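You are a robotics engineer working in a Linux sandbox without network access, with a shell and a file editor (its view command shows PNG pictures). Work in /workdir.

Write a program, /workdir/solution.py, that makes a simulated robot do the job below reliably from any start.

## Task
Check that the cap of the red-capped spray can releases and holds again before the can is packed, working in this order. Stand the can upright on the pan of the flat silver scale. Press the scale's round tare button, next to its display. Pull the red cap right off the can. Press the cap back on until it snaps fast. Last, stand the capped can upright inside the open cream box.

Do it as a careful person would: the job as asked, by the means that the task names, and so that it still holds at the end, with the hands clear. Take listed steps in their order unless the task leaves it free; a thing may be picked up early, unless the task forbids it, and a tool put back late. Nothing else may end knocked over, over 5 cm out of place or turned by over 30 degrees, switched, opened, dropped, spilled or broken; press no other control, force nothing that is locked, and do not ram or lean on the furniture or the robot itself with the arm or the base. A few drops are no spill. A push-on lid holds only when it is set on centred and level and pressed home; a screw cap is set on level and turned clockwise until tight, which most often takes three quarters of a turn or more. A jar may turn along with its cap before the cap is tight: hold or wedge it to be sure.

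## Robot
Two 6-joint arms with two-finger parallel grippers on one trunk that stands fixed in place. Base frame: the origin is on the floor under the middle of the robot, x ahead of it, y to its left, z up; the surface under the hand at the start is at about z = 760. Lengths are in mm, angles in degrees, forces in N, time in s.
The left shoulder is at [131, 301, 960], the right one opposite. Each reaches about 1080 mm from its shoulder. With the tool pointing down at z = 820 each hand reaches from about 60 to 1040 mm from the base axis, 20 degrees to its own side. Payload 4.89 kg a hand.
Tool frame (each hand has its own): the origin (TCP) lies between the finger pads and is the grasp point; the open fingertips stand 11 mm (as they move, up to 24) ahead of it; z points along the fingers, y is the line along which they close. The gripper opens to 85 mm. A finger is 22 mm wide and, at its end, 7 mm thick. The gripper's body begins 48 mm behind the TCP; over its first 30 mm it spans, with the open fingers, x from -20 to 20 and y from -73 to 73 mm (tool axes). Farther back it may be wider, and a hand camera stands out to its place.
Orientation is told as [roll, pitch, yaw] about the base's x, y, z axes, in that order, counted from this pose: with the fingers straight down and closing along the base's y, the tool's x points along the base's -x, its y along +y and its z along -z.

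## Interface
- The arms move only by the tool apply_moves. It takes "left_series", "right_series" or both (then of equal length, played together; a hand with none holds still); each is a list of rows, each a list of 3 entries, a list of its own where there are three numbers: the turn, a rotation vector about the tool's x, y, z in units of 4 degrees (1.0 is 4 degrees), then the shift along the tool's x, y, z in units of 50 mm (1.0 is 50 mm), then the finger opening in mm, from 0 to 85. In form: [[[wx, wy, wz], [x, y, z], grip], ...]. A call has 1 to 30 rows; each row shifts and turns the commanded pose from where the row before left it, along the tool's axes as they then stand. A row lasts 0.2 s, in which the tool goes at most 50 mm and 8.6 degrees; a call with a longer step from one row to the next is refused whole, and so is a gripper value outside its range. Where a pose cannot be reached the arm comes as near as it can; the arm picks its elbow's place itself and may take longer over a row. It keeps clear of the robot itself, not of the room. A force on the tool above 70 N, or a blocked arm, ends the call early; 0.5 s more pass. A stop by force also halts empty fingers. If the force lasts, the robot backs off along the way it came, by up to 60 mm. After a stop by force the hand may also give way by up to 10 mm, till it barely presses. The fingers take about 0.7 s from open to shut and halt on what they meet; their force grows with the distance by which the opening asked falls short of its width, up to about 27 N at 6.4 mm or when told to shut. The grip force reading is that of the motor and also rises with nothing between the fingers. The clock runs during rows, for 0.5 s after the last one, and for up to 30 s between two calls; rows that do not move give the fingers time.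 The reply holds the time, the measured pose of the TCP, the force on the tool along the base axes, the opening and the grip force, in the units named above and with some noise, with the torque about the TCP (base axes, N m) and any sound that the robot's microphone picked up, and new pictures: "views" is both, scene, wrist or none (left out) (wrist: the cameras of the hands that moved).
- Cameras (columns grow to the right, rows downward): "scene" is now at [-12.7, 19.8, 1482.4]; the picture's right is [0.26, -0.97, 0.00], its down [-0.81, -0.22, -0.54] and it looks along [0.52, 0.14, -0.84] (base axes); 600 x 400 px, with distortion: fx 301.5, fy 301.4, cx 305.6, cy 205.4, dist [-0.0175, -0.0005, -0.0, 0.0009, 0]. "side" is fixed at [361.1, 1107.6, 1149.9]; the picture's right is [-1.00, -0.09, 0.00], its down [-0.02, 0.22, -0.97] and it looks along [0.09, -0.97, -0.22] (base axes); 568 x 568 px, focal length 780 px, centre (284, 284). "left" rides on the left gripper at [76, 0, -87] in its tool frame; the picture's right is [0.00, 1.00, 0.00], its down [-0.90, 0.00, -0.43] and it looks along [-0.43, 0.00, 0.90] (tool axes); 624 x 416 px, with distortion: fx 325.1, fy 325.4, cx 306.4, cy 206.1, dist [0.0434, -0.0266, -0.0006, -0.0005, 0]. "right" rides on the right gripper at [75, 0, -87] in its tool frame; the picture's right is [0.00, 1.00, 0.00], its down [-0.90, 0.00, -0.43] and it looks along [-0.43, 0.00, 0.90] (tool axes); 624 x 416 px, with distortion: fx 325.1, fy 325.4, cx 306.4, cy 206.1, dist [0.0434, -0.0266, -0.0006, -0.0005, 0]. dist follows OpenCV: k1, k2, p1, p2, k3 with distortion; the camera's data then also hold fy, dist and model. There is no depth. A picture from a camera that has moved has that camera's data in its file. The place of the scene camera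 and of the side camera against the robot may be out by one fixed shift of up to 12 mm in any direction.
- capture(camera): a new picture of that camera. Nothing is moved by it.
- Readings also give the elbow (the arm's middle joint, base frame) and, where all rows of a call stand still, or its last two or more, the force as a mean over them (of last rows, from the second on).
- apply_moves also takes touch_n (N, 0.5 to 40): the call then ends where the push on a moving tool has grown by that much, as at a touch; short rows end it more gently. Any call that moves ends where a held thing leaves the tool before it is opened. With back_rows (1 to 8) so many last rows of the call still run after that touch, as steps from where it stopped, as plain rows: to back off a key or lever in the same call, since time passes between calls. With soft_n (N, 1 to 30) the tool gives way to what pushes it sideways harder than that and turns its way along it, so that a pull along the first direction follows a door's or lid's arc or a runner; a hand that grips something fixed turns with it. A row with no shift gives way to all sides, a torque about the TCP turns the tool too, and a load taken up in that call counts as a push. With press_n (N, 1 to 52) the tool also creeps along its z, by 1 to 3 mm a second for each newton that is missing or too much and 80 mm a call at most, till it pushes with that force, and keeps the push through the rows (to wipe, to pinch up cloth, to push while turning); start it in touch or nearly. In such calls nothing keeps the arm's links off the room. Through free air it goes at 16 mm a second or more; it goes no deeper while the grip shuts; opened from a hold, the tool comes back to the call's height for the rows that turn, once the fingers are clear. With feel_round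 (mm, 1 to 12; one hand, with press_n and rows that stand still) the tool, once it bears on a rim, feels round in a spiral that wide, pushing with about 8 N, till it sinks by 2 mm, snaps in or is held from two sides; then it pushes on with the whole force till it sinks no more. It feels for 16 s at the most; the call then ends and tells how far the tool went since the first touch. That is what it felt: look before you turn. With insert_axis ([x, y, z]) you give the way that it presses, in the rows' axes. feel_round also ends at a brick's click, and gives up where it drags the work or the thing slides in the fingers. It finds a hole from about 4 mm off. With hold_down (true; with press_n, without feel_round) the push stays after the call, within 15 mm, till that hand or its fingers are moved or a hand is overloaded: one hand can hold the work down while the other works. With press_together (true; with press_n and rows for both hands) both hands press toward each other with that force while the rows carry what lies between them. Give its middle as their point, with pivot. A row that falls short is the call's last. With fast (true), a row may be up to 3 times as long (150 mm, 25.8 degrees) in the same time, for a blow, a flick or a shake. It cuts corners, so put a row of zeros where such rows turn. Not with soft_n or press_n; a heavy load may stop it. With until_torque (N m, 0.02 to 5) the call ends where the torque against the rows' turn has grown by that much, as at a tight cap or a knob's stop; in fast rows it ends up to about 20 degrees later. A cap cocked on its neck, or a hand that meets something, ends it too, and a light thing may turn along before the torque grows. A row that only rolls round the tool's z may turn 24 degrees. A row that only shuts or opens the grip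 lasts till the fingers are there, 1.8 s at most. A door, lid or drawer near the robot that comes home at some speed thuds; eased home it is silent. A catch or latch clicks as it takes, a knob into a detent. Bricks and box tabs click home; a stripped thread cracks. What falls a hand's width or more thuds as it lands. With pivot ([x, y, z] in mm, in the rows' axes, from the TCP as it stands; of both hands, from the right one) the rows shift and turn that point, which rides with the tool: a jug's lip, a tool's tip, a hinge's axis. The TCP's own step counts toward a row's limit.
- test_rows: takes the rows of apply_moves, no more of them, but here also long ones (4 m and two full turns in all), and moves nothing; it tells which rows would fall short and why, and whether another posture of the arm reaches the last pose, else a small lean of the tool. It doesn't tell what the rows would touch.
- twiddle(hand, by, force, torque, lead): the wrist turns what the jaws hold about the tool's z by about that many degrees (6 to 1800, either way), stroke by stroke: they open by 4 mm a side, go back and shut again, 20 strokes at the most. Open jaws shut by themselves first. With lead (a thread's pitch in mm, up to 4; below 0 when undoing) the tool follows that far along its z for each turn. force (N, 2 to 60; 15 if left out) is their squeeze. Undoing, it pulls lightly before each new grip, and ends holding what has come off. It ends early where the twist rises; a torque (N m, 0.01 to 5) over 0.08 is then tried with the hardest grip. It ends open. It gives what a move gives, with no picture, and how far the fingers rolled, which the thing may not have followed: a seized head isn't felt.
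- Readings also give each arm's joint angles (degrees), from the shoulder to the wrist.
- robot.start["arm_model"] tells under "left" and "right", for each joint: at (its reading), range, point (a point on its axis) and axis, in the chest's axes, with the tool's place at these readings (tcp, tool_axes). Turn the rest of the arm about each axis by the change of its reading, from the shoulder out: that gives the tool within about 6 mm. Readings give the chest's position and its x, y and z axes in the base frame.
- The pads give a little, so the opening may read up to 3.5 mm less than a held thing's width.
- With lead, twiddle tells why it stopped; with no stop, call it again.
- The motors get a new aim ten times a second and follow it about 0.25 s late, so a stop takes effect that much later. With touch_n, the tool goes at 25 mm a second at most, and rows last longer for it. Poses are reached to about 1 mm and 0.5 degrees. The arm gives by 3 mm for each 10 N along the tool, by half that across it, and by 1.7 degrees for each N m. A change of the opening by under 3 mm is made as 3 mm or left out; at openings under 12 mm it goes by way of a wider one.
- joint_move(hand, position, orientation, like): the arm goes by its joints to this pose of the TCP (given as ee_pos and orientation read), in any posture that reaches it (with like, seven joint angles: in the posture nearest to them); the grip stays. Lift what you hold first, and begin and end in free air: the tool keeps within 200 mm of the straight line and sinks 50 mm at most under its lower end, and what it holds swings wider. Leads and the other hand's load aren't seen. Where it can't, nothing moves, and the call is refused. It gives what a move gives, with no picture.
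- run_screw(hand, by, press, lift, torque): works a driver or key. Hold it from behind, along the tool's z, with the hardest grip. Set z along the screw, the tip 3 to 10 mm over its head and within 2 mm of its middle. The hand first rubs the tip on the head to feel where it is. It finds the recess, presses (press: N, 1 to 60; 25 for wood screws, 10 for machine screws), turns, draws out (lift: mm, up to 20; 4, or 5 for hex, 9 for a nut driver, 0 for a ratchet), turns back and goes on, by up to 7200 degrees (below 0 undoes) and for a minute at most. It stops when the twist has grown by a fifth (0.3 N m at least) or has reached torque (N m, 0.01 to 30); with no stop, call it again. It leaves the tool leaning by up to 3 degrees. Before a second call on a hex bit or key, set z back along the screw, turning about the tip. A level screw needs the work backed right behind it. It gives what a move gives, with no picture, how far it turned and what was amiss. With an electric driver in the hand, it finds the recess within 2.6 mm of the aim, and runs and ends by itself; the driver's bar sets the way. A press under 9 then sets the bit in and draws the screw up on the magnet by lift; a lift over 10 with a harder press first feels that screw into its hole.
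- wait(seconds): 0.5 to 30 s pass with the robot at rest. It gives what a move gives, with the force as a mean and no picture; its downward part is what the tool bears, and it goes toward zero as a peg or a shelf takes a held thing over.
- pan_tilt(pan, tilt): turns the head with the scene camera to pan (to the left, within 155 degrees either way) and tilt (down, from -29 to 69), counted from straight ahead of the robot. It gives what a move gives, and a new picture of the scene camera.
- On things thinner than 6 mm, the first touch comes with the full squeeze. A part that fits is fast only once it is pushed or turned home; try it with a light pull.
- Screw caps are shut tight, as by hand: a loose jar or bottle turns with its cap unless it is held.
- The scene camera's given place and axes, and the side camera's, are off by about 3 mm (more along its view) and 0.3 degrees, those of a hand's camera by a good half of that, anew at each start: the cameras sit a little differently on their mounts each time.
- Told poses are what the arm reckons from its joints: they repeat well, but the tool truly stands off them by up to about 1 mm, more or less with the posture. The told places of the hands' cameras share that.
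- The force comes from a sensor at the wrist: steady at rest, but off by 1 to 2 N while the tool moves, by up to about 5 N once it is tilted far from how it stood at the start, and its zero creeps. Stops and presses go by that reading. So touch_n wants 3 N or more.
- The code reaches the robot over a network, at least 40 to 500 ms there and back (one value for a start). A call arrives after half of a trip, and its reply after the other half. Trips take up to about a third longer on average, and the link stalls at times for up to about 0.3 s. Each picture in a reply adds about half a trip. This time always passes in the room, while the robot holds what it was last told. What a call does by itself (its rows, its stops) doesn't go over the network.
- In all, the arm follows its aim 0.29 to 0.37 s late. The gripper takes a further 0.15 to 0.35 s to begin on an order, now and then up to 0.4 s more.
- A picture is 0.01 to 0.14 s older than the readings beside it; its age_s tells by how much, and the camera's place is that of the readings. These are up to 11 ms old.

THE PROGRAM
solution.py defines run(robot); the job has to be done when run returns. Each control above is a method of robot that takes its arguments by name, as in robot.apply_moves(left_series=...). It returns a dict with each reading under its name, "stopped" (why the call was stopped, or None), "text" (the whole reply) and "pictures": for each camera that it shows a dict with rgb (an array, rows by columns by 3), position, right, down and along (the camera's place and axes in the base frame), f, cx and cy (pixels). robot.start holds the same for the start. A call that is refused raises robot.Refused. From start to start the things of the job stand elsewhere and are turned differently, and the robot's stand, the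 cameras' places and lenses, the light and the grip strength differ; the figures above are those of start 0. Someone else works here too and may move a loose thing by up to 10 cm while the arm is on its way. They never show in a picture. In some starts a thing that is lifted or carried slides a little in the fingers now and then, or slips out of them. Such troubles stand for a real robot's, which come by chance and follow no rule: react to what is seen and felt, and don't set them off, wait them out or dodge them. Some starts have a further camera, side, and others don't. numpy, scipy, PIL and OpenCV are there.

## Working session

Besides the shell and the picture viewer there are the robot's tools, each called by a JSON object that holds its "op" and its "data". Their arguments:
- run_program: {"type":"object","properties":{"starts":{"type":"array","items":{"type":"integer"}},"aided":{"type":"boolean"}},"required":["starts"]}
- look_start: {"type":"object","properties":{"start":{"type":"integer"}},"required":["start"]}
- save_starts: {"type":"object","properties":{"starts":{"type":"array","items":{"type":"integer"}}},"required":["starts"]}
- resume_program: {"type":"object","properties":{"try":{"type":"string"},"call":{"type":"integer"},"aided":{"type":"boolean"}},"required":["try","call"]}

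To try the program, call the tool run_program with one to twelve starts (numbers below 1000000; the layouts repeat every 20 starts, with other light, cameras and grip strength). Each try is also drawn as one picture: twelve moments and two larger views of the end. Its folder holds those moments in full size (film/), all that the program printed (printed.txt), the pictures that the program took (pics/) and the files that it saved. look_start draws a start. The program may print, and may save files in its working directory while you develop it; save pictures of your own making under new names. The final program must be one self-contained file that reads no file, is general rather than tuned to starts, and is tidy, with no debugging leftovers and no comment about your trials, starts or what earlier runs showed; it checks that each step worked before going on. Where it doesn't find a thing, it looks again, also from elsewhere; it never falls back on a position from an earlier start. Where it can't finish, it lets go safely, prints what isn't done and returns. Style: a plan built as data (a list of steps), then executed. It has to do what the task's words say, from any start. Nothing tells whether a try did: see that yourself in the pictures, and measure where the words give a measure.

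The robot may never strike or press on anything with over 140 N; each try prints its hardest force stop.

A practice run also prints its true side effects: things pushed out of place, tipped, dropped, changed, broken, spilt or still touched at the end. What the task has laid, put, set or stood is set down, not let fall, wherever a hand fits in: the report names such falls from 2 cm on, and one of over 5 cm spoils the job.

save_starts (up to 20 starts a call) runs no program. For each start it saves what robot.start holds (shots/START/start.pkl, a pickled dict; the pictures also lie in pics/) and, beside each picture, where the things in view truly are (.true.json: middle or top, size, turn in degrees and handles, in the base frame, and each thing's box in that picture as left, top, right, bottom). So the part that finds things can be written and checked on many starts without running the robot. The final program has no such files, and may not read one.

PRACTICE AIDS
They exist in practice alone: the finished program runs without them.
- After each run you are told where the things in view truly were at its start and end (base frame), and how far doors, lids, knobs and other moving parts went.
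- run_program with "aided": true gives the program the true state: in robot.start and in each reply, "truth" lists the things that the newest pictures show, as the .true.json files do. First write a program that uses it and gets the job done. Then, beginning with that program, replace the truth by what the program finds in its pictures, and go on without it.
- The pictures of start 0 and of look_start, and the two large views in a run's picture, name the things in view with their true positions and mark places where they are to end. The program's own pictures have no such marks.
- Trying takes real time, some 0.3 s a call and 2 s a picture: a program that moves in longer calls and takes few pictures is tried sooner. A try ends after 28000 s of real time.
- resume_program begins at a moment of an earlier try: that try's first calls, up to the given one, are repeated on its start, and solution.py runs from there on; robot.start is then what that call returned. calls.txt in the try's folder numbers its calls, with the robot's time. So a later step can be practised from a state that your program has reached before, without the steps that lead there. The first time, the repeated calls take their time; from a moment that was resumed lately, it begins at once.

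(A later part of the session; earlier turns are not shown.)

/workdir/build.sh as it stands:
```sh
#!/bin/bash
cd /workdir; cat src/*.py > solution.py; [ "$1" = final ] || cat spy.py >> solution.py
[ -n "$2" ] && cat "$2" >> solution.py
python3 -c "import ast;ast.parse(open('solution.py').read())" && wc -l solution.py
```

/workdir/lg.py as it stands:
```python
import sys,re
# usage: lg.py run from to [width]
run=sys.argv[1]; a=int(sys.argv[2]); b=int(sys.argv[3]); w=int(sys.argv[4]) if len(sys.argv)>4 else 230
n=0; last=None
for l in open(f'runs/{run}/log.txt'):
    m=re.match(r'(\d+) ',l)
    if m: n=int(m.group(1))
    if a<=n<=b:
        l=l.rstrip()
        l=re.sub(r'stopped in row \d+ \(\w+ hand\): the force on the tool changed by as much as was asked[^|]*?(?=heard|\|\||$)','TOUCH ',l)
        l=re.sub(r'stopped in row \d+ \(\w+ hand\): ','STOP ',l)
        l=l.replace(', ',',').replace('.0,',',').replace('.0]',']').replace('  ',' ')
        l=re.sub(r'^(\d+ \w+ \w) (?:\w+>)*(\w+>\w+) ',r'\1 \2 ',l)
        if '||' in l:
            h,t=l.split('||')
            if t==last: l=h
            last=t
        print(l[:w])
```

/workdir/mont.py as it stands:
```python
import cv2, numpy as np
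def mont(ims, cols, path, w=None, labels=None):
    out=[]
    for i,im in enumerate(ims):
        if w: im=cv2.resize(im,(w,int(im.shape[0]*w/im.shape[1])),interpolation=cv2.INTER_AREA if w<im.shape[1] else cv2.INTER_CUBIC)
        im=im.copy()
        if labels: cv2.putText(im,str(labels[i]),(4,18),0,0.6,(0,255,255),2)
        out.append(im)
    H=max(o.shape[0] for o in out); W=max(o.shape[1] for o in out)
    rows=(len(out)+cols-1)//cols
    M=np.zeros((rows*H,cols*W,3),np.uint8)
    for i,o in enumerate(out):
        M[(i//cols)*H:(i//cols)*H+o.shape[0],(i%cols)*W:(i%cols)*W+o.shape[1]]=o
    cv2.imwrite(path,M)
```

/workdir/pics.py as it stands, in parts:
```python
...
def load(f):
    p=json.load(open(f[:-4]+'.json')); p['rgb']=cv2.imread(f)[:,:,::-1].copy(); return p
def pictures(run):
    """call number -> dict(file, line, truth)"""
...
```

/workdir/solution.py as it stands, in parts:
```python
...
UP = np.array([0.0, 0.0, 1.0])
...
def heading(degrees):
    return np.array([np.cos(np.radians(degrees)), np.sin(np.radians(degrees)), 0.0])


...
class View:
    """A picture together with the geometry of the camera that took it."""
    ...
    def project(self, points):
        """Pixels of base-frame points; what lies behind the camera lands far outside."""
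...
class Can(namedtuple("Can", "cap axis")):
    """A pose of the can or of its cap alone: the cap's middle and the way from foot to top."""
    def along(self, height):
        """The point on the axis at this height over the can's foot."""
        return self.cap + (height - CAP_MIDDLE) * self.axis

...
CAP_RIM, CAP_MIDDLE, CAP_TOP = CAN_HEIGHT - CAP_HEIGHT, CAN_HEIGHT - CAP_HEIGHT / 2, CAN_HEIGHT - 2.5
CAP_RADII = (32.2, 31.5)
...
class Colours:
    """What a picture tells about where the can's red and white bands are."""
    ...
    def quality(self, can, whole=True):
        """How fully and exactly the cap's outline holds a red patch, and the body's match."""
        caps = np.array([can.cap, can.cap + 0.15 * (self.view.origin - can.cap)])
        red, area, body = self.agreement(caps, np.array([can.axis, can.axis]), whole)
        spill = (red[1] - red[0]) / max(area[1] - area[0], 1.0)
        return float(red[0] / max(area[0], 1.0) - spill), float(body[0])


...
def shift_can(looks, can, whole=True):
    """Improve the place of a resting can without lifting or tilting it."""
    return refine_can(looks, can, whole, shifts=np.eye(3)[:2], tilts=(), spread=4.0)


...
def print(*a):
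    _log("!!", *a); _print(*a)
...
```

{"op": "run_program", "data": {"starts": [20,21,22,23,24,25,26,27,28,29], "aided": false}}

```text
start 20: the program ran to its end; ended at 287 s after 123 calls; force stops 0; side effects: none; picture: runs/024_start20/film.png
truly, at the start (base frame, mm): penetrating oil can middle [307.0, 282.0, 841.0], turned -118.0 degrees; kitchen scale pan top [518.0, 320.0, 778.0], turned -90.0 degrees; kitchen scale tare button middle [414.0, 265.0, 779.0], slid to -0.0 (shut 0.0, open 2.0); A-marked box top [571.0, -222.0, 763.0], turned 172.0 degrees; A-marked box front latch middle [710.0, -241.0, 911.0], turned to 165.0 degrees (shut 0.0, open 165.0); grey latch tongue middle [720.0, -242.0, 904.0], turned to 0.0 degrees (shut 0.0, open 20.0); A-marked box middle [571.0, -222.0, 848.0], turned 172.0 degrees; A-marked box rear latch middle [432.0, -203.0, 911.0], turned to 165.0 degrees (shut 0.0, open 165.0); grey latch tongue middle [422.0, -202.0, 904.0], turned to 0.0 degrees (shut 0.0, open 20.0); collar grip middle [846.0, -412.0, 802.0], turned to -0.0 degrees (shut 0.0, open 40.0); collar grip middle [831.0, -383.0, 775.0], turned to -0.0 degrees (shut 0.0, open 40.0); spring collar middle [826.0, -420.0, 791.0], turned 163.0 degrees; spring collar middle [827.0, -407.0, 771.0], turned -134.0 degrees; collar grip middle [887.0, -431.0, 782.0], turned to -0.0 degrees (shut 0.0, open 40.0); collar grip middle [810.0, -501.0, 775.0], turned to -0.0 degrees (shut 0.0, open 40.0); spring collar middle [863.0, -436.0, 783.0], turned 154.0 degrees
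truly, at the end (base frame, mm): penetrating oil can middle [570.0, -223.0, 844.0], turned -65.0 degrees; kitchen scale pan top [518.0, 320.0, 778.0], turned -90.0 degrees; kitchen scale tare button middle [414.0, 265.0, 779.0], slid to -0.0 (shut 0.0, open 2.0); A-marked box rear latch middle [432.0, -203.0, 911.0], turned to 165.0 degrees (shut 0.0, open 165.0); lid middle [570.0, -223.0, 916.0], turned -65.0 degrees; grey latch tongue middle [422.0, -202.0, 904.0], turned to 0.0 degrees (shut 0.0, open 20.0); kitchen scale middle [500.0, 320.0, 769.0], turned -90.0 degrees
truly, parts that move: kitchen scale tare button slides from 0 (shut) to 2 (open) mm: -0 at the start, -0 to 1.6 on the way, -0 at the end; A-marked box front latch turns from 0 (shut) to 165 (open) degrees: 165 at the start, 165 to 165 on the way, 165 at the end; grey latch tongue turns from 0 (shut) to 20 (open) degrees: 0 at the start, 0 to 0 on the way, 0 at the end; A-marked box rear latch turns from 0 (shut) to 165 (open) degrees: 165 at the start, 165 to 165 on the way, 165 at the end; grey latch tongue turns from 0 (shut) to 20 (open) degrees: 0 at the start, 0 to 0 on the way, 0 at the end; collar grip turns from 0 (shut) to 40 (open) degrees: -0 at the start, -0 to -0 on the way, -0 at the end; collar grip turns from 0 (shut) to 40 (open) degrees: -0 at the start, -0 to -0 on the way, -0 at the end; collar grip turns from 0 (shut) to 40 (open) degrees: -0 at the start, -0 to -0 on the way, -0 at the end
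Done: the capped can stands in the box.

start 21: the program ran to its end; ended at 257 s after 123 calls; force stops 0; side effects: none; picture: runs/024_start21/film.png
truly, at the start (base frame, mm): penetrating oil can middle [305.0, -101.0, 841.0], turned 124.0 degrees; kitchen scale pan top [518.0, 320.0, 778.0], turned -90.0 degrees; kitchen scale tare button middle [414.0, 265.0, 779.0], slid to -0.0 (shut 0.0, open 2.0); A-marked box top [552.0, -168.0, 763.0], turned 6.0 degrees; A-marked box front latch middle [412.0, -184.0, 911.0], turned to 165.0 degrees (shut 0.0, open 165.0); grey latch tongue middle [403.0, -185.0, 904.0], turned to 0.0 degrees (shut 0.0, open 20.0); A-marked box rear latch middle [692.0, -152.0, 911.0], turned to 165.0 degrees (shut 0.0, open 165.0); grey latch tongue middle [701.0, -151.0, 904.0], turned to 0.0 degrees (shut 0.0, open 20.0); A-marked box middle [552.0, -168.0, 848.0], turned 6.0 degrees; loading pin middle [840.0, 320.0, 855.0], turned -70.0 degrees; lid middle [305.0, -101.0, 913.0], turned 124.0 degrees; kitchen scale middle [500.0, 320.0, 769.0], turned -90.0 degrees
truly, at the end (base frame, mm): penetrating oil can middle [549.0, -164.0, 844.0], turned -148.0 degrees; kitchen scale pan top [518.0, 320.0, 778.0], turned -90.0 degrees; kitchen scale tare button middle [414.0, 265.0, 779.0], slid to -0.0 (shut 0.0, open 2.0); A-marked box front latch middle [412.0, -184.0, 911.0], turned to 165.0 degrees (shut 0.0, open 165.0); grey latch tongue middle [403.0, -185.0, 904.0], turned to 0.0 degrees (shut 0.0, open 20.0); kitchen scale middle [500.0, 320.0, 769.0], turned -90.0 degrees
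truly, parts that move: kitchen scale tare button slides from 0 (shut) to 2 (open) mm: -0 at the start, -0 to 1.5 on the way, -0 at the end; A-marked box front latch turns from 0 (shut) to 165 (open) degrees: 165 at the start, 165 to 165 on the way, 165 at the end; grey latch tongue turns from 0 (shut) to 20 (open) degrees: 0 at the start, 0 to 0 on the way, 0 at the end; A-marked box rear latch turns from 0 (shut) to 165 (open) degrees: 165 at the start, 165 to 165 on the way, 165 at the end; grey latch tongue turns from 0 (shut) to 20 (open) degrees: 0 at the start, 0 to 0 on the way, 0 at the end; grey latch tongue turns from 0 (shut) to 20 (open) degrees: 0 at the start, 0 to 0 on the way, 0 at the end; grey strap end turns from 0 (shut) to 33 (open) degrees: -0 at the start, -0 to -0 on the way, -0 at the end; collar grip turns from 0 (shut) to 40 (open) degrees: -0 at the start, -0 to -0 on the way, -0 at the end
Done: the capped can stands in the box.

start 22: the program ran to its end; ended at 240 s after 120 calls; force stops 0; side effects: none; picture: runs/024_start22/film.png
truly, at the start (base frame, mm): penetrating oil can middle [426.0, -62.0, 841.0], turned 4.0 degrees; kitchen scale pan top [518.0, 270.0, 778.0], turned -90.0 degrees; kitchen scale tare button middle [414.0, 215.0, 779.0], slid to -0.0 (shut 0.0, open 2.0); A-marked box top [531.0, -390.0, 763.0], turned 98.0 degrees; A-marked box rear latch middle [511.0, -251.0, 911.0], turned to 165.0 degrees (shut 0.0, open 165.0); grey latch tongue middle [509.0, -241.0, 904.0], turned to 0.0 degrees (shut 0.0, open 20.0); loading pin middle [840.0, 270.0, 855.0], turned -70.0 degrees; lid middle [426.0, -62.0, 913.0], turned 4.0 degrees; A-marked box middle [531.0, -390.0, 848.0],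 turned 98.0 degrees; kitchen scale middle [500.0, 270.0, 769.0], turned -90.0 degrees; A-marked box front latch middle [551.0, -529.0, 911.0], turned to 165.0 degrees (shut 0.0, open 165.0); grey latch tongue middle [553.0, -539.0, 904.0], turned to 0.0 degrees (shut 0.0, open 20.0); 1.25 kg weight plate middle [878.0, 547.0, 785.0], turned 5.0 degrees; 2.5 kg weight plate middle [880.0, 550.0, 769.0], turned -65.0 degrees
truly, at the end (base frame, mm): penetrating oil can middle [531.0, -392.0, 844.0], turned 7.0 degrees; kitchen scale pan top [518.0, 270.0, 778.0], turned -90.0 degrees; kitchen scale tare button middle [414.0, 215.0, 779.0], slid to -0.0 (shut 0.0, open 2.0); A-marked box front latch middle [551.0, -529.0, 911.0], turned to 165.0 degrees (shut 0.0, open 165.0); grey latch tongue middle [553.0, -539.0, 904.0], turned to 0.0 degrees (shut 0.0, open 20.0); lid middle [531.0, -392.0, 916.0], turned 7.0 degrees; A-marked box middle [531.0, -390.0, 848.0], turned 98.0 degrees; A-marked box rear latch middle [511.0, -251.0, 911.0], turned to 165.0 degrees (shut 0.0, open 165.0); grey latch tongue middle [509.0, -241.0, 904.0], turned to 0.0 degrees (shut 0.0, open 20.0)
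truly, parts that move: kitchen scale tare button slides from 0 (shut) to 2 (open) mm: -0 at the start, -0 to 1 on the way, -0 at the end; A-marked box rear latch turns from 0 (shut) to 165 (open) degrees: 165 at the start, 165 to 165 on the way, 165 at the end; grey latch tongue turns from 0 (shut) to 20 (open) degrees: 0 at the start, 0 to 0 on the way, 0 at the end; A-marked box front latch turns from 0 (shut) to 165 (open) degrees: 165 at the start, 165 to 165 on the way, 165 at the end; grey latch tongue turns from 0 (shut) to 20 (open) degrees: 0 at the start, 0 to 0 on the way, 0 at the end; grey strap end turns from 0 (shut) to 33 (open) degrees: -0 at the start, -0 to -0 on the way, -0 at the end; A-marked box lid handle slides from 0 (shut) to 22 (open) mm: -0 at the start, -0 to -0 on the way, -0 at the end; grey latch tongue turns from 0 (shut) to 20 (open) degrees: 0 at the start, 0 to 0 on the way, 0 at the end
Done: the capped can stands in the box.

start 23: the program ran to its end; ended at 280 s after 143 calls; force stops 0; side effects: none; picture: runs/024_start23/film.png
truly, at the start (base frame, mm): penetrating oil can middle [363.0, 116.0, 841.0], turned -39.0 degrees; kitchen scale pan top [518.0, 320.0, 778.0], turned -90.0 degrees; kitchen scale tare button middle [414.0, 265.0, 779.0], slid to -0.0 (shut 0.0, open 2.0); A-marked box top [467.0, -251.0, 763.0], turned -21.0 degrees; lid middle [363.0, 116.0, 913.0], turned -39.0 degrees; A-marked box rear latch middle [599.0, -300.0, 911.0], turned to 165.0 degrees (shut 0.0, open 165.0); grey latch tongue middle [608.0, -304.0, 904.0], turned to 0.0 degrees (shut 0.0, open 20.0); A-marked box front latch middle [335.0, -202.0, 911.0], turned to 165.0 degrees (shut 0.0, open 165.0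); grey latch tongue middle [326.0, -198.0, 904.0], turned to 0.0 degrees (shut 0.0, open 20.0); A-marked box middle [467.0, -251.0, 848.0], turned -21.0 degrees; kitchen scale middle [500.0, 320.0, 769.0], turned -90.0 degrees; loading pin middle [840.0, 320.0, 855.0], turned -70.0 degrees; 1.25 kg weight plate middle [878.0, 597.0, 785.0], turned 5.0 degrees; 2.5 kg weight plate middle [880.0, 600.0, 769.0], turned -65.0 degrees
truly, at the end (base frame, mm): penetrating oil can middle [469.0, -256.0, 844.0], turned 19.0 degrees; kitchen scale pan top [518.0, 320.0, 778.0], turned -90.0 degrees; kitchen scale tare button middle [414.0, 265.0, 779.0], slid to -0.0 (shut 0.0, open 2.0); A-marked box top [467.0, -251.0, 763.0], turned -21.0 degrees; lid middle [469.0, -256.0, 916.0], turned 18.0 degrees; A-marked box rear latch middle [599.0, -300.0, 911.0], turned to 165.0 degrees (shut 0.0, open 165.0); grey latch tongue middle [608.0, -304.0, 904.0], turned to 0.0 degrees (shut 0.0, open 20.0); A-marked box middle [467.0, -251.0, 848.0], turned -21.0 degrees; A-marked box front latch middle [335.0, -202.0, 911.0], turned to 165.0 degrees (shut 0.0, open 165.0); grey latch tongue middle [326.0, -198.0, 904.0], turned to 0.0 degrees (shut 0.0, open 20.0); kitchen scale middle [500.0, 320.0, 769.0], turned -90.0 degrees
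truly, parts that move: kitchen scale tare button slides from 0 (shut) to 2 (open) mm: -0 at the start, -0 to 1.1 on the way, -0 at the end; A-marked box rear latch turns from 0 (shut) to 165 (open) degrees: 165 at the start, 165 to 165 on the way, 165 at the end; grey latch tongue turns from 0 (shut) to 20 (open) degrees: 0 at the start, 0 to 0 on the way, 0 at the end; A-marked box front latch turns from 0 (shut) to 165 (open) degrees: 165 at the start, 165 to 165 on the way, 165 at the end; grey latch tongue turns from 0 (shut) to 20 (open) degrees: 0 at the start, 0 to 0 on the way, 0 at the end; grey strap end turns from 0 (shut) to 33 (open) degrees: -0 at the start, -0 to -0 on the way, -0 at the end; collar grip turns from 0 (shut) to 40 (open) degrees: -0 at the start, -0 to -0 on the way, -0 at the end; collar grip turns from 0 (shut) to 40 (open) degrees: -0 at the start, -0 to -0 on the way, -0 at the end
stand the can on the scale's pan: the left hand lost what it held
Done: the capped can stands in the box.

start 24: the program ran to its end; ended at 278 s after 122 calls; force stops 0; side effects: none; picture: runs/024_start24/film.png
truly, at the start (base frame, mm): penetrating oil can middle [330.0, 68.0, 841.0], turned 92.0 degrees; kitchen scale pan top [568.0, 320.0, 778.0], turned -90.0 degrees; kitchen scale tare button middle [464.0, 265.0, 779.0], slid to -0.0 (shut 0.0, open 2.0); A-marked box top [523.0, -148.0, 763.0], turned -85.0 degrees; A-marked box front latch middle [510.0, -8.0, 911.0], turned to 165.0 degrees (shut 0.0, open 165.0); grey latch tongue middle [509.0, 2.0, 904.0], turned to 0.0 degrees (shut 0.0, open 20.0); A-marked box rear latch middle [536.0, -288.0, 911.0], turned to 165.0 degrees (shut 0.0, open 165.0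); grey latch tongue middle [537.0, -298.0, 904.0], turned to 0.0 degrees (shut 0.0, open 20.0); A-marked box middle [523.0, -148.0, 848.0], turned -85.0 degrees; kitchen scale middle [550.0, 320.0, 769.0], turned -90.0 degrees; lid middle [330.0, 68.0, 913.0], turned 92.0 degrees; loading pin middle [890.0, 320.0, 855.0], turned -70.0 degrees; 1.25 kg weight plate middle [928.0, 597.0, 785.0], turned 5.0 degrees
truly, at the end (base frame, mm): penetrating oil can middle [520.0, -147.0, 844.0], turned 95.0 degrees; kitchen scale pan top [568.0, 320.0, 778.0], turned -90.0 degrees; kitchen scale tare button middle [464.0, 265.0, 779.0], slid to -0.0 (shut 0.0, open 2.0); grey latch tongue middle [537.0, -298.0, 904.0], turned to 0.0 degrees (shut 0.0, open 20.0); A-marked box rear latch middle [536.0, -288.0, 911.0], turned to 165.0 degrees (shut 0.0, open 165.0)
truly, parts that move: kitchen scale tare button slides from 0 (shut) to 2 (open) mm: -0 at the start, -0 to 1.1 on the way, -0 at the end; A-marked box front latch turns from 0 (shut) to 165 (open) degrees: 165 at the start, 165 to 165 on the way, 165 at the end; grey latch tongue turns from 0 (shut) to 20 (open) degrees: 0 at the start, 0 to 0 on the way, 0 at the end; A-marked box rear latch turns from 0 (shut) to 165 (open) degrees: 165 at the start, 165 to 165 on the way, 165 at the end; grey latch tongue turns from 0 (shut) to 20 (open) degrees: 0 at the start, 0 to 0 on the way, 0 at the end; grey latch tongue turns from 0 (shut) to 20 (open) degrees: 0 at the start, 0 to 0 on the way, 0 at the end; grey strap end turns from 0 (shut) to 33 (open) degrees: -0 at the start, -0 to -0 on the way, -0 at the end
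Done: the capped can stands in the box.

start 25: the program ran to its end; ended at 263 s after 121 calls; force stops 0; side effects: none; picture: runs/024_start25/film.png
truly, at the start (base frame, mm): penetrating oil can middle [538.0, 94.0, 841.0], turned -7.0 degrees; kitchen scale pan top [568.0, 270.0, 778.0], turned -90.0 degrees; kitchen scale tare button middle [464.0, 215.0, 779.0], slid to -0.0 (shut 0.0, open 2.0); A-marked box top [520.0, -194.0, 763.0], turned 69.0 degrees; grey latch tongue middle [575.0, -54.0, 904.0], turned to 0.0 degrees (shut 0.0, open 20.0); lid middle [538.0, 94.0, 913.0], turned -7.0 degrees; A-marked box front latch middle [469.0, -325.0, 911.0], turned to 165.0 degrees (shut 0.0, open 165.0); grey latch tongue middle [465.0, -334.0, 904.0], turned to 0.0 degrees (shut 0.0, open 20.0); A-marked box middle [520.0, -194.0, 848.0], turned 69.0 degrees; kitchen scale middle [550.0, 270.0, 769.0], turned -90.0 degrees
truly, at the end (base frame, mm): penetrating oil can middle [521.0, -194.0, 844.0], turned -49.0 degrees; kitchen scale pan top [568.0, 270.0, 778.0], turned -90.0 degrees; kitchen scale tare button middle [464.0, 215.0, 779.0], slid to -0.0 (shut 0.0, open 2.0); grey latch tongue middle [465.0, -334.0, 904.0], turned to 0.0 degrees (shut 0.0, open 20.0); A-marked box front latch middle [469.0, -325.0, 911.0], turned to 165.0 degrees (shut 0.0, open 165.0); lid middle [521.0, -194.0, 916.0], turned -49.0 degrees
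truly, parts that move: kitchen scale tare button slides from 0 (shut) to 2 (open) mm: -0 at the start, -0 to 1 on the way, -0 at the end; grey latch tongue turns from 0 (shut) to 20 (open) degrees: 0 at the start, 0 to 0 on the way, 0 at the end; A-marked box front latch turns from 0 (shut) to 165 (open) degrees: 165 at the start, 165 to 165 on the way, 165 at the end; grey latch tongue turns from 0 (shut) to 20 (open) degrees: 0 at the start, 0 to 0 on the way, 0 at the end; A-marked box rear latch turns from 0 (shut) to 165 (open) degrees: 165 at the start, 165 to 165 on the way, 165 at the end; grey latch tongue turns from 0 (shut) to 20 (open) degrees: 0 at the start, 0 to 0 on the way, 0 at the end; grey strap end turns from 0 (shut) to 33 (open) degrees: -0 at the start, -0 to -0 on the way, -0 at the end
Done: the capped can stands in the box.

start 26: the program ran to its end; ended at 269 s after 121 calls; force stops 0; side effects: none; picture: runs/024_start26/film.png
truly, at the start (base frame, mm): penetrating oil can middle [350.0, -168.0, 841.0], turned 2.0 degrees; kitchen scale pan top [568.0, 220.0, 778.0], turned -90.0 degrees; kitchen scale tare button middle [464.0, 165.0, 779.0], slid to -0.0 (shut 0.0, open 2.0); A-marked box top [545.0, -383.0, 763.0], turned -29.0 degrees; A-marked box rear latch middle [669.0, -450.0, 911.0], turned to 165.0 degrees (shut 0.0, open 165.0); A-marked box front latch middle [421.0, -316.0, 911.0], turned to 165.0 degrees (shut 0.0, open 165.0); grey latch tongue middle [677.0, -455.0, 904.0], turned to 0.0 degrees (shut 0.0, open 20.0); grey latch tongue middle [413.0, -311.0, 904.0], turned to 0.0 degrees (shut 0.0, open 20.0); A-marked box middle [545.0, -383.0, 848.0], turned -29.0 degrees; kitchen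 scale middle [550.0, 220.0, 769.0], turned -90.0 degrees; lid middle [350.0, -168.0, 913.0], turned 2.0 degrees
truly, at the end (base frame, mm): penetrating oil can middle [544.0, -381.0, 844.0], turned 76.0 degrees; kitchen scale pan top [568.0, 220.0, 778.0], turned -90.0 degrees; kitchen scale tare button middle [464.0, 165.0, 779.0], slid to -0.0 (shut 0.0, open 2.0); lid middle [544.0, -381.0, 916.0], turned 76.0 degrees; A-marked box front latch middle [421.0, -316.0, 911.0], turned to 165.0 degrees (shut 0.0, open 165.0); grey latch tongue middle [413.0, -311.0, 904.0], turned to 0.0 degrees (shut 0.0, open 20.0); A-marked box rear latch middle [669.0, -450.0, 911.0], turned to 165.0 degrees (shut 0.0, open 165.0); grey latch tongue middle [677.0, -455.0, 904.0], turned to 0.0 degrees (shut 0.0, open 20.0); A-marked box middle [545.0, -383.0, 848.0], turned -28.0 degrees
truly, parts that move: kitchen scale tare button slides from 0 (shut) to 2 (open) mm: -0 at the start, -0 to 1.5 on the way, -0 at the end; A-marked box rear latch turns from 0 (shut) to 165 (open) degrees: 165 at the start, 165 to 165 on the way, 165 at the end; A-marked box front latch turns from 0 (shut) to 165 (open) degrees: 165 at the start, 165 to 165 on the way, 165 at the end; grey latch tongue turns from 0 (shut) to 20 (open) degrees: 0 at the start, 0 to 0 on the way, 0 at the end; grey latch tongue turns from 0 (shut) to 20 (open) degrees: 0 at the start, 0 to 0 on the way, 0 at the end; grey strap end turns from 0 (shut) to 33 (open) degrees: -0 at the start, -0 to -0 on the way, -0 at the end; collar grip turns from 0 (shut) to 40 (open) degrees: -0 at the start, -0 to -0 on the way, -0 at the end; collar grip turns from 0 (shut) to 40 (open) degrees: -0 at the start, -0 to -0 on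 the way, -0 at the end
Done: the capped can stands in the box.

start 27: the program ran to its end; ended at 320 s after 150 calls; force stops 0; side effects: none; picture: runs/024_start27/film.png
truly, at the start (base frame, mm): penetrating oil can middle [429.0, -51.0, 841.0], turned -145.0 degrees; kitchen scale pan top [518.0, 270.0, 778.0], turned -90.0 degrees; kitchen scale tare button middle [414.0, 215.0, 779.0], slid to -0.0 (shut 0.0, open 2.0); A-marked box top [523.0, -299.0, 763.0], turned 83.0 degrees; A-marked box rear latch middle [540.0, -160.0, 911.0], turned to 165.0 degrees (shut 0.0, open 165.0); grey latch tongue middle [542.0, -150.0, 904.0], turned to 0.0 degrees (shut 0.0, open 20.0); grey latch tongue middle [504.0, -448.0, 904.0], turned to 0.0 degrees (shut 0.0, open 20.0); A-marked box middle [523.0, -299.0, 848.0], turned 83.0 degrees; lid middle [429.0, -51.0, 913.0], turned -145.0 degrees; kitchen scale middle [500.0, 270.0, 769.0], turned -90.0 degrees; loading pin middle [840.0, 270.0, 855.0], turned -70.0 degrees
truly, at the end (base frame, mm): penetrating oil can middle [512.0, 272.0, 859.0], turned -93.0 degrees; kitchen scale pan top [518.0, 270.0, 778.0], turned -90.0 degrees; kitchen scale tare button middle [414.0, 215.0, 779.0], slid to -0.0 (shut 0.0, open 2.0); A-marked box top [523.0, -299.0, 763.0], turned 83.0 degrees; lid middle [512.0, 272.0, 931.0], turned -93.0 degrees; A-marked box front latch middle [506.0, -439.0, 911.0], turned to 165.0 degrees (shut 0.0, open 165.0); grey latch tongue middle [504.0, -448.0, 904.0], turned to 0.0 degrees (shut 0.0, open 20.0); kitchen scale middle [500.0, 270.0, 769.0], turned -90.0 degrees; loading pin middle [840.0, 270.0, 855.0], turned -70.0 degrees; 1.25 kg weight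 plate middle [878.0, 547.0, 785.0], turned 5.0 degrees; A-marked box middle [523.0, -299.0, 848.0], turned 83.0 degrees; 2.5 kg weight plate middle [880.0, 550.0, 769.0], turned -65.0 degrees
truly, parts that move: kitchen scale tare button slides from 0 (shut) to 2 (open) mm: -0 at the start, -0 to 1.5 on the way, -0 at the end; A-marked box rear latch turns from 0 (shut) to 165 (open) degrees: 165 at the start, 165 to 165 on the way, 165 at the end; grey latch tongue turns from 0 (shut) to 20 (open) degrees: 0 at the start, 0 to 0 on the way, 0 at the end; grey latch tongue turns from 0 (shut) to 20 (open) degrees: 0 at the start, 0 to 0 on the way, 0 at the end; grey latch tongue turns from 0 (shut) to 20 (open) degrees: 0 at the start, 0 to 0 on the way, 0 at the end; A-marked box front latch turns from 0 (shut) to 165 (open) degrees: 165 at the start, 165 to 165 on the way, 165 at the end
pull the cap off: the can is not where it was seen
pull the cap off: the can is not where it was seen
pull the cap off: the can is not where it was seen
pull the cap off: the can is not where it was seen
pull the cap off: the can is not where it was seen
pull the cap off: the can is not where it was seen
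pull the cap off: the can is not where it was seen
pull the cap off: the can is not where it was seen
pull the cap off: the can is not where it was seen
pull the cap off: the can is not where it was seen
Not done: pull the cap off; press the cap back on; stand the can in the box

start 28: the program ran to its end; ended at 251 s after 122 calls; force stops 0; side effects: none; picture: runs/024_start28/film.png
truly, at the start (base frame, mm): penetrating oil can middle [296.0, 56.0, 841.0], turned 12.0 degrees; kitchen scale pan top [518.0, 220.0, 778.0], turned -90.0 degrees; kitchen scale tare button middle [414.0, 165.0, 779.0], slid to -0.0 (shut 0.0, open 2.0); A-marked box top [596.0, -349.0, 763.0], turned 99.0 degrees; A-marked box rear latch middle [574.0, -210.0, 911.0], turned to 165.0 degrees (shut 0.0, open 165.0); grey latch tongue middle [572.0, -201.0, 904.0], turned to 0.0 degrees (shut 0.0, open 20.0); A-marked box middle [596.0, -349.0, 848.0], turned 99.0 degrees; lid middle [296.0, 56.0, 913.0], turned 12.0 degrees; kitchen scale middle [500.0, 220.0, 769.0], turned -90.0 degrees; A-marked box front latch middle [618.0, -488.0, 911.0], turned to 165.0 degrees (shut 0.0, open 165.0); grey latch tongue middle [620.0, -498.0, 904.0], turned to 0.0 degrees (shut 0.0, open 20.0); grey strap end middle [877.0, -206.0, 771.0], turned to -0.0 degrees (shut 0.0, open 33.0)
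truly, at the end (base frame, mm): penetrating oil can middle [596.0, -354.0, 844.0], turned 22.0 degrees; kitchen scale pan top [518.0, 220.0, 778.0], turned -90.0 degrees; kitchen scale tare button middle [414.0, 165.0, 779.0], slid to -0.0 (shut 0.0, open 2.0); A-marked box front latch middle [618.0, -488.0, 911.0], turned to 165.0 degrees (shut 0.0, open 165.0); grey latch tongue middle [620.0, -498.0, 904.0], turned to 0.0 degrees (shut 0.0, open 20.0); lid middle [596.0, -354.0, 916.0], turned 22.0 degrees; A-marked box middle [596.0, -349.0, 848.0], turned 99.0 degrees; A-marked box rear latch middle [574.0, -210.0, 911.0], turned to 165.0 degrees (shut 0.0, open 165.0); grey latch tongue middle [572.0, -201.0, 904.0], turned to 0.0 degrees (shut 0.0, open 20.0)
truly, parts that move: kitchen scale tare button slides from 0 (shut) to 2 (open) mm: -0 at the start, -0 to 1.5 on the way, -0 at the end; A-marked box rear latch turns from 0 (shut) to 165 (open) degrees: 165 at the start, 165 to 165 on the way, 165 at the end; grey latch tongue turns from 0 (shut) to 20 (open) degrees: 0 at the start, 0 to 0 on the way, 0 at the end; A-marked box front latch turns from 0 (shut) to 165 (open) degrees: 165 at the start, 165 to 165 on the way, 165 at the end; grey latch tongue turns from 0 (shut) to 20 (open) degrees: 0 at the start, 0 to 0 on the way, 0 at the end; grey strap end turns from 0 (shut) to 33 (open) degrees: -0 at the start, -0 to -0 on the way, -0 at the end; grey latch tongue turns from 0 (shut) to 20 (open) degrees: 0 at the start, 0 to 0 on the way, 0 at the end; A-marked box lid handle slides from 0 (shut) to 22 (open) mm: -0 at the start, -0 to -0 on the way, -0 at the end
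Done: the capped can stands in the box.

start 29: the program ran to its end; ended at 416 s after 202 calls; force stops 0; side effects: none; picture: runs/024_start29/film.png
truly, at the start (base frame, mm): penetrating oil can middle [461.0, 63.0, 841.0], turned 117.0 degrees; kitchen scale pan top [518.0, 220.0, 778.0], turned -90.0 degrees; kitchen scale tare button middle [414.0, 165.0, 779.0], slid to -0.0 (shut 0.0, open 2.0); A-marked box top [545.0, -404.0, 763.0], turned -90.0 degrees; A-marked box front latch middle [544.0, -263.0, 911.0], turned to 165.0 degrees (shut 0.0, open 165.0); grey latch tongue middle [544.0, -254.0, 904.0], turned to 0.0 degrees (shut 0.0, open 20.0); A-marked box middle [545.0, -404.0, 848.0], turned -90.0 degrees; A-marked box rear latch middle [546.0, -545.0, 911.0], turned to 165.0 degrees (shut 0.0, open 165.0); grey latch tongue middle [546.0, -554.0, 904.0], turned to 0.0 degrees (shut 0.0, open 20.0); lid middle [461.0, 63.0, 913.0], turned 117.0 degrees; loading pin middle [840.0, 220.0, 855.0], turned -70.0 degrees; kitchen scale middle [500.0, 220.0, 769.0], turned -90.0 degrees; 1.25 kg weight plate middle [878.0, 497.0, 785.0], turned 5.0 degrees; grey strap end middle [877.0, -206.0, 771.0], turned to -0.0 degrees (shut 0.0, open 33.0); 2.5 kg weight plate middle [880.0, 500.0, 769.0], turned -65.0 degrees; collar grip middle [831.0, -483.0, 775.0], turned to -0.0 degrees (shut 0.0, open 40.0)
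truly, at the end (base frame, mm): penetrating oil can middle [545.0, -403.0, 844.0], turned 59.0 degrees; kitchen scale pan top [518.0, 220.0, 778.0], turned -90.0 degrees; kitchen scale tare button middle [414.0, 165.0, 779.0], slid to -0.0 (shut 0.0, open 2.0); A-marked box rear latch middle [546.0, -545.0, 911.0], turned to 165.0 degrees (shut 0.0, open 165.0); grey latch tongue middle [546.0, -554.0, 904.0], turned to 0.0 degrees (shut 0.0, open 20.0); lid middle [545.0, -403.0, 916.0], turned 57.0 degrees; A-marked box middle [545.0, -404.0, 848.0], turned -90.0 degrees; A-marked box front latch middle [544.0, -263.0, 911.0], turned to 165.0 degrees (shut 0.0, open 165.0); grey latch tongue middle [544.0, -254.0, 904.0], turned to 0.0 degrees (shut 0.0, open 20.0)
truly, parts that move: kitchen scale tare button slides from 0 (shut) to 2 (open) mm: -0 at the start, -0 to 1.3 on the way, -0 at the end; A-marked box front latch turns from 0 (shut) to 165 (open) degrees: 165 at the start, 165 to 165 on the way, 165 at the end; grey latch tongue turns from 0 (shut) to 20 (open) degrees: 0 at the start, 0 to 0 on the way, 0 at the end; A-marked box rear latch turns from 0 (shut) to 165 (open) degrees: 165 at the start, 165 to 165 on the way, 165 at the end; grey latch tongue turns from 0 (shut) to 20 (open) degrees: 0 at the start, 0 to 0 on the way, 0 at the end; grey strap end turns from 0 (shut) to 33 (open) degrees: -0 at the start, -0 to -0 on the way, -0 at the end; collar grip turns from 0 (shut) to 40 (open) degrees: -0 at the start, -0 to -0 on the way, -0 at the end; grey latch tongue turns from 0 (shut) to 20 (open) degrees: 0 at the start, 0 to 0 on the way, 0 at the end
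stand the can in the box: the right hand lost what it held
stand the can in the box: the can has slid in the fingers
Done: the capped can stands in the box.
```

```bash
cd /workdir; python3 lg.py 024_start27 40 80 200; cat pics.py
```

```text
40 appl l press_tare>picture t78 [407.7,215.5,849.9] [-0.3,-0.1,0.2] F [0.1,0.1,-0.2] g 0.0 31.5
   = shows_zero True
41 appl l let_go>withdraw t80 [408,213.6,1030.2] [0.2,-0.1,0.2] F [0.3,-0.2,0] g 0.0 32.0
42 test l can_travel>can_reach t-1 None None F None g None None
43 appl l look_at>travel t82 [461.1,352.8,1079.9] [-0.2,0.1,-18.2] F [0.4,-0.1,-0.1] g 85.2 0.0
44 appl l look_at>picture t83 [461.1,352.6,1079.9] [0,0.1,-18.1] F [-0.2,-0.2,0] g 85.2 0.1
45 appl l look_at>travel t85 [424.4,236.8,1079.9] [0.2,0.1,-18.1] F [0,0.4,-0.1] g 85.2 0.0
46 appl l look_at>picture t86 [424.4,237.1,1080] [0,0.1,-18.1] F [0.1,0.4,0] g 85.2 0.1
   = find_can Can[510.7,272.8,924.6] ax[-0.02,0.01,1] [[0.96,0.81],[0.95,0.77]]
   = refine_can xy Can[510.2,272.8,931] ax[0,0,1] [[0.85,0.77],[0.85,0.74]]
47 appl l hold_body>travel t93 [543.8,397.8,1029.5] [-2.4,84.9,72.6] F [0.4,-2.7,-2.4] g 85.2 0.1
48 appl l hold_body>travel t95 [543.1,396.5,871.3] [2.8,85.2,77.8] F [1.1,-2.2,-2.2] g 85.2 0.0
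49 appl l confirm_can>picture t96 [543.2,396.6,871.4] [2.8,85.1,77.8] F [0.8,-2.4,-2.1] g 85.2 0.1
   = refine_can xy Can[507.6,262.4,931] ax[0,0,1] [[0.75,0.93]]
!! pull the cap off: the can is not where it was seen
50 appl l regroup>withdraw t98 [563.3,470.8,871.7] [2.8,85.1,77.8] F [0.7,-2.4,-2.7] g 85.2 0.1
51 appl l regroup>withdraw t99 [562,470.3,1029.9] [-2.6,84.7,72.5] F [0.5,-2,-2.6] g 85.2 0.0
52 wait l regroup t102 [561.8,470,1029.6] [-2.4,84.9,72.6] F [0.7,-2.3,-3] g 85.2 0.0
53 test l can_travel>can_reach t-1 None None F None g None None
54 appl l look_at>travel t107 [461.1,352.2,1079.6] [0.1,-0.2,-18.3] F [-0.1,0.2,0.3] g 85.2 0.1
55 appl l look_at>picture t108 [461.1,352.3,1079.7] [0.1,-0.1,-18.2] F [0.1,0.3,0] g 85.2 0.1
56 appl l look_at>travel t109 [425,237.5,1081.1] [0,0.1,-18.2] F [0.1,0.3,0] g 85.2 0.0
57 appl l look_at>picture t110 [425,237.6,1081.1] [-0.2,0.1,-18.2] F [0.2,0.5,0] g 85.2 0.0
   = find_can Can[511.1,272.5,924.1] ax[-0.02,0.01,1] [[0.95,0.8],[0.95,0.75]]
   = refine_can xy Can[510.1,272.6,931] ax[0,0,1] [[0.86,0.74],[0.85,0.72]]
58 appl l hold_body>travel t117 [543.6,398.1,1030.4] [-3.2,84.8,72.1] F [0.5,-2.6,-2.7] g 85.2 0.0
59 appl l hold_body>travel t119 [542.5,397.2,870.6] [1.7,85.5,76.3] F [1.2,-2.3,-2.2] g 85.2 0.1
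60 appl l confirm_can>picture t120 [542.5,397.4,870.9] [1.6,85.3,76.3] F [0.9,-2.4,-2.1] g 85.2 0.2
   = refine_can xy Can[507.7,262.3,931] ax[0,0,1] [[0.76,0.94]]
!! pull the cap off: the can is not where it was seen
61 appl l regroup>withdraw t122 [563.1,469.9,871.2] [3.9,84.8,79] F [0.4,-2.5,-2.7] g 85.2 0.0
62 appl l regroup>withdraw t124 [562.3,470.4,1030.2] [-4,84.8,71.3] F [0.6,-2.3,-2.6] g 85.2 0.0
63 wait l regroup t126 [562.2,470.2,1030] [-3.8,85.1,71.4] F [0.7,-2.2,-2.7] g 85.2 0.0
64 test l can_travel>can_reach t-1 None None F None g None None
65 appl l look_at>travel t131 [460.9,352.2,1079.9] [0.1,-0.1,-18.2] F [0,0.3,0.3] g 85.2 0.1
66 appl l look_at>picture t132 [460.7,352.3,1080] [0,-0.1,-18.1] F [0.1,0.3,0.1] g 85.2 0.0
67 appl l look_at>travel t134 [423.8,237,1079.8] [0.3,-0.1,-18.1] F [0,0.4,-0.1] g 85.2 0.1
68 appl l look_at>picture t135 [424.1,237.5,1079.9] [0,-0.1,-18.1] F [0.1,0.3,0.1] g 85.2 0.0
   = find_can Can[510.8,272.7,924.5] ax[-0.02,0.01,1] [[0.96,0.81],[0.95,0.75]]
   = refine_can xy Can[510.1,272.9,931] ax[0,0,1] [[0.85,0.77],[0.86,0.72]]
69 appl l hold_body>travel t141 [543.9,397.4,1030.4] [-1.2,84.8,73.5] F [0.9,-2.4,-2.2] g 85.2 0.0
70 appl l hold_body>travel t143 [542.7,398.2,871.2] [3.9,85.2,78.8] F [1,-2.3,-2.3] g 85.2 0.0
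71 appl l confirm_can>picture t144 [542.8,398.1,871.3] [4,85.2,79.1] F [1,-2.3,-2.4] g 85.2 0.1
   = refine_can xy Can[507.6,262.3,931] ax[0,0,1] [[0.75,0.94]]
!! pull the cap off: the can is not where it was seen
72 appl l regroup>withdraw t146 [563,469.9,871.1] [-1.5,85,73.7] F [0.4,-2.5,-2.3] g 85.2 0.0
73 appl l regroup>withdraw t148 [563.3,470.4,1030.3] [-1.7,84.7,73] F [0.7,-2.6,-2.7] g 85.2 0.1
74 wait l regroup t151 [563.3,470.3,1030] [-1.7,84.9,73] F [0.5,-2.7,-2.6] g 85.2 0.0
75 test l can_travel>can_reach t-1 None None F None g None None
76 appl l look_at>travel t155 [461.8,352.2,1079.9] [0.2,0.2,-17.9] F [0.4,0.8,0.2] g 85.2 0.1
77 appl l look_at>picture t156 [462,352.2,1079.8] [0.2,0.2,-17.8] F [0.4,0.3,0.3] g 85.2 0.0
78 appl l look_at>travel t158 [423.4,237.8,1080.7] [-0.1,0,-18.3] F [0.5,0.2,0.1] g 85.2 0.0
79 appl l look_at>picture t159 [423.5,237.8,1080.7] [-0.3,0,-18.3] F [0.4,0.4,0] g 85.2 0.0
   = find_can Can[510.8,272.5,924.4] ax[-0.02,0.01,1] [[0.96,0.8],[0.94,0.74]]
   = refine_can xy Can[509.9,272.7,931] ax[0,0,1] [[0.87,0.73],[0.85,0.71]]
80 appl l hold_body>travel t166 [543.7,396.9,1030.1] [-0.7,85,74.2] F [0.4,-2.5,-2.8] g 85.2 0.0
import glob,json,re,os,sys
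import numpy as np, cv2
from mont import mont
def load(f):
    p=json.load(open(f[:-4]+'.json')); p['rgb']=cv2.imread(f)[:,:,::-1].copy(); return p
def pictures(run):
    """call number -> dict(file, line, truth)"""
    fs=[f for f in sorted(glob.glob(f'runs/{run}/pics/*.png')) if not os.path.basename(f).startswith('000_')]
    out={}; k=0
    for l in open(f'runs/{run}/log.txt'):
        m=re.match(r'(\d+) (\w+) (\w) (\S+)',l)
        if m and (m.group(2) in('capt','pan_') or 'picture' in m.group(4)) and k<len(fs):
            d=dict(file=fs[k],line=l,where=m.group(4)); k+=1
            t=re.search(r'\|\| can (\[.*?\]) (\S+) lid (\[.*?\]) (\S+) box (\[.*?\]) (\S+)',l)
            if t: d.update(can=np.array(eval(t.group(1))),can_tilt=eval(t.group(2)),lid=np.array(eval(t.group(3))),lid_tilt=eval(t.group(4)),box=eval(t.group(5)))
            out[int(m.group(1))]=d
    return out
if __name__=='__main__':
    P=pictures(sys.argv[1]); cols=int(sys.argv[2]); w=int(sys.argv[3]); ns=[int(x) for x in sys.argv[4:]]
    mont([cv2.imread(P[n]['file']) for n in ns],cols,'v/m.png',w=w,labels=ns)
```

```bash
cd /workdir && python3 pics.py 024_start27 2 624 44 46 49 40
```

```text
(no output)
```

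View /workdir/v/m.png

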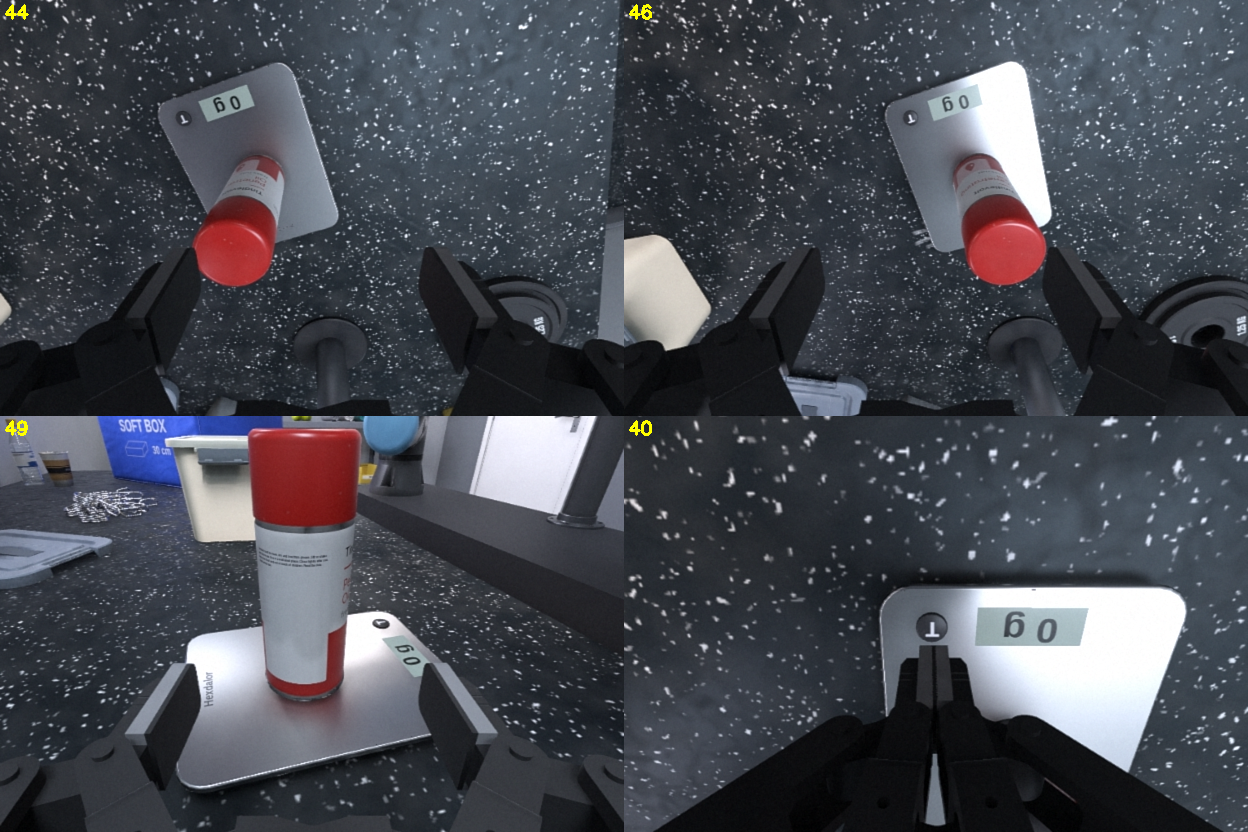

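```bash
cd /workdir && ./build.sh final && cat > t_ov.py <<'EOF'
import sys, numpy as np, cv2
from solution import *
from pics import pictures, load
from mont import mont
P=pictures(sys.argv[1]); cap=np.array(eval(sys.argv[2]),float); ims=[]
for n in map(int,sys.argv[3:]):
    p=load(P[n]['file']); v=View(p); L=Colours(v); print(p['f'],p['cx'],p['cy'],p.get('age_s'))
    can=Can(cap,UP); fit=shift_can([L],can); print(n,fit.cap.round(1),L.quality(can),L.quality(fit))
    im=np.ascontiguousarray(v.rgb[:,:,::-1]); m=cv2.cvtColor((L.red*255).astype(np.uint8),cv2.COLOR_GRAY2BGR)
    K=3; im=cv2.resize(im,None,fx=K,fy=K,interpolation=cv2.INTER_CUBIC); m=cv2.resize(m,None,fx=K,fy=K)
    for c,col in ((can,(0,255,0)),(fit,(255,255,0))):
        for h,r in ((CAP_RIM,CAP_RADII[0]),(CAP_TOP,CAP_RADII[1]),(3,33)):
            pts=v.project([c.along(h)+r*heading(a) for a in range(0,360,5)])
            for i in (im,m): cv2.polylines(i,[np.rint((pts+.5)*K-.5).astype(np.int32)],True,col,1)
    c=((v.project(can.cap)+.5)*K).astype(int); x0=max(c[0]-250,0); y0=max(c[1]-200,0)
    ims+= [im[y0:y0+450,x0:x0+500],m[y0:y0+450,x0:x0+500]]
mont(ims,2,'v/m.png',w=500)
EOF
python3 t_ov.py 024_start27 "[512,272,931]" 49 44
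```

```text
1494 solution.py
325.1 306.4 206.1 0.031
49 [507.6 262.4 931. ] (0.714080892356739, 0.5338638344150116) (0.7464983615715346, 0.9345221895422186)
325.1 306.4 206.1 0.044
44 [510.3 273.1 931. ] (0.7606828681435545, 0.7130150115879216) (0.8555277570166749, 0.7359748556913188)
```

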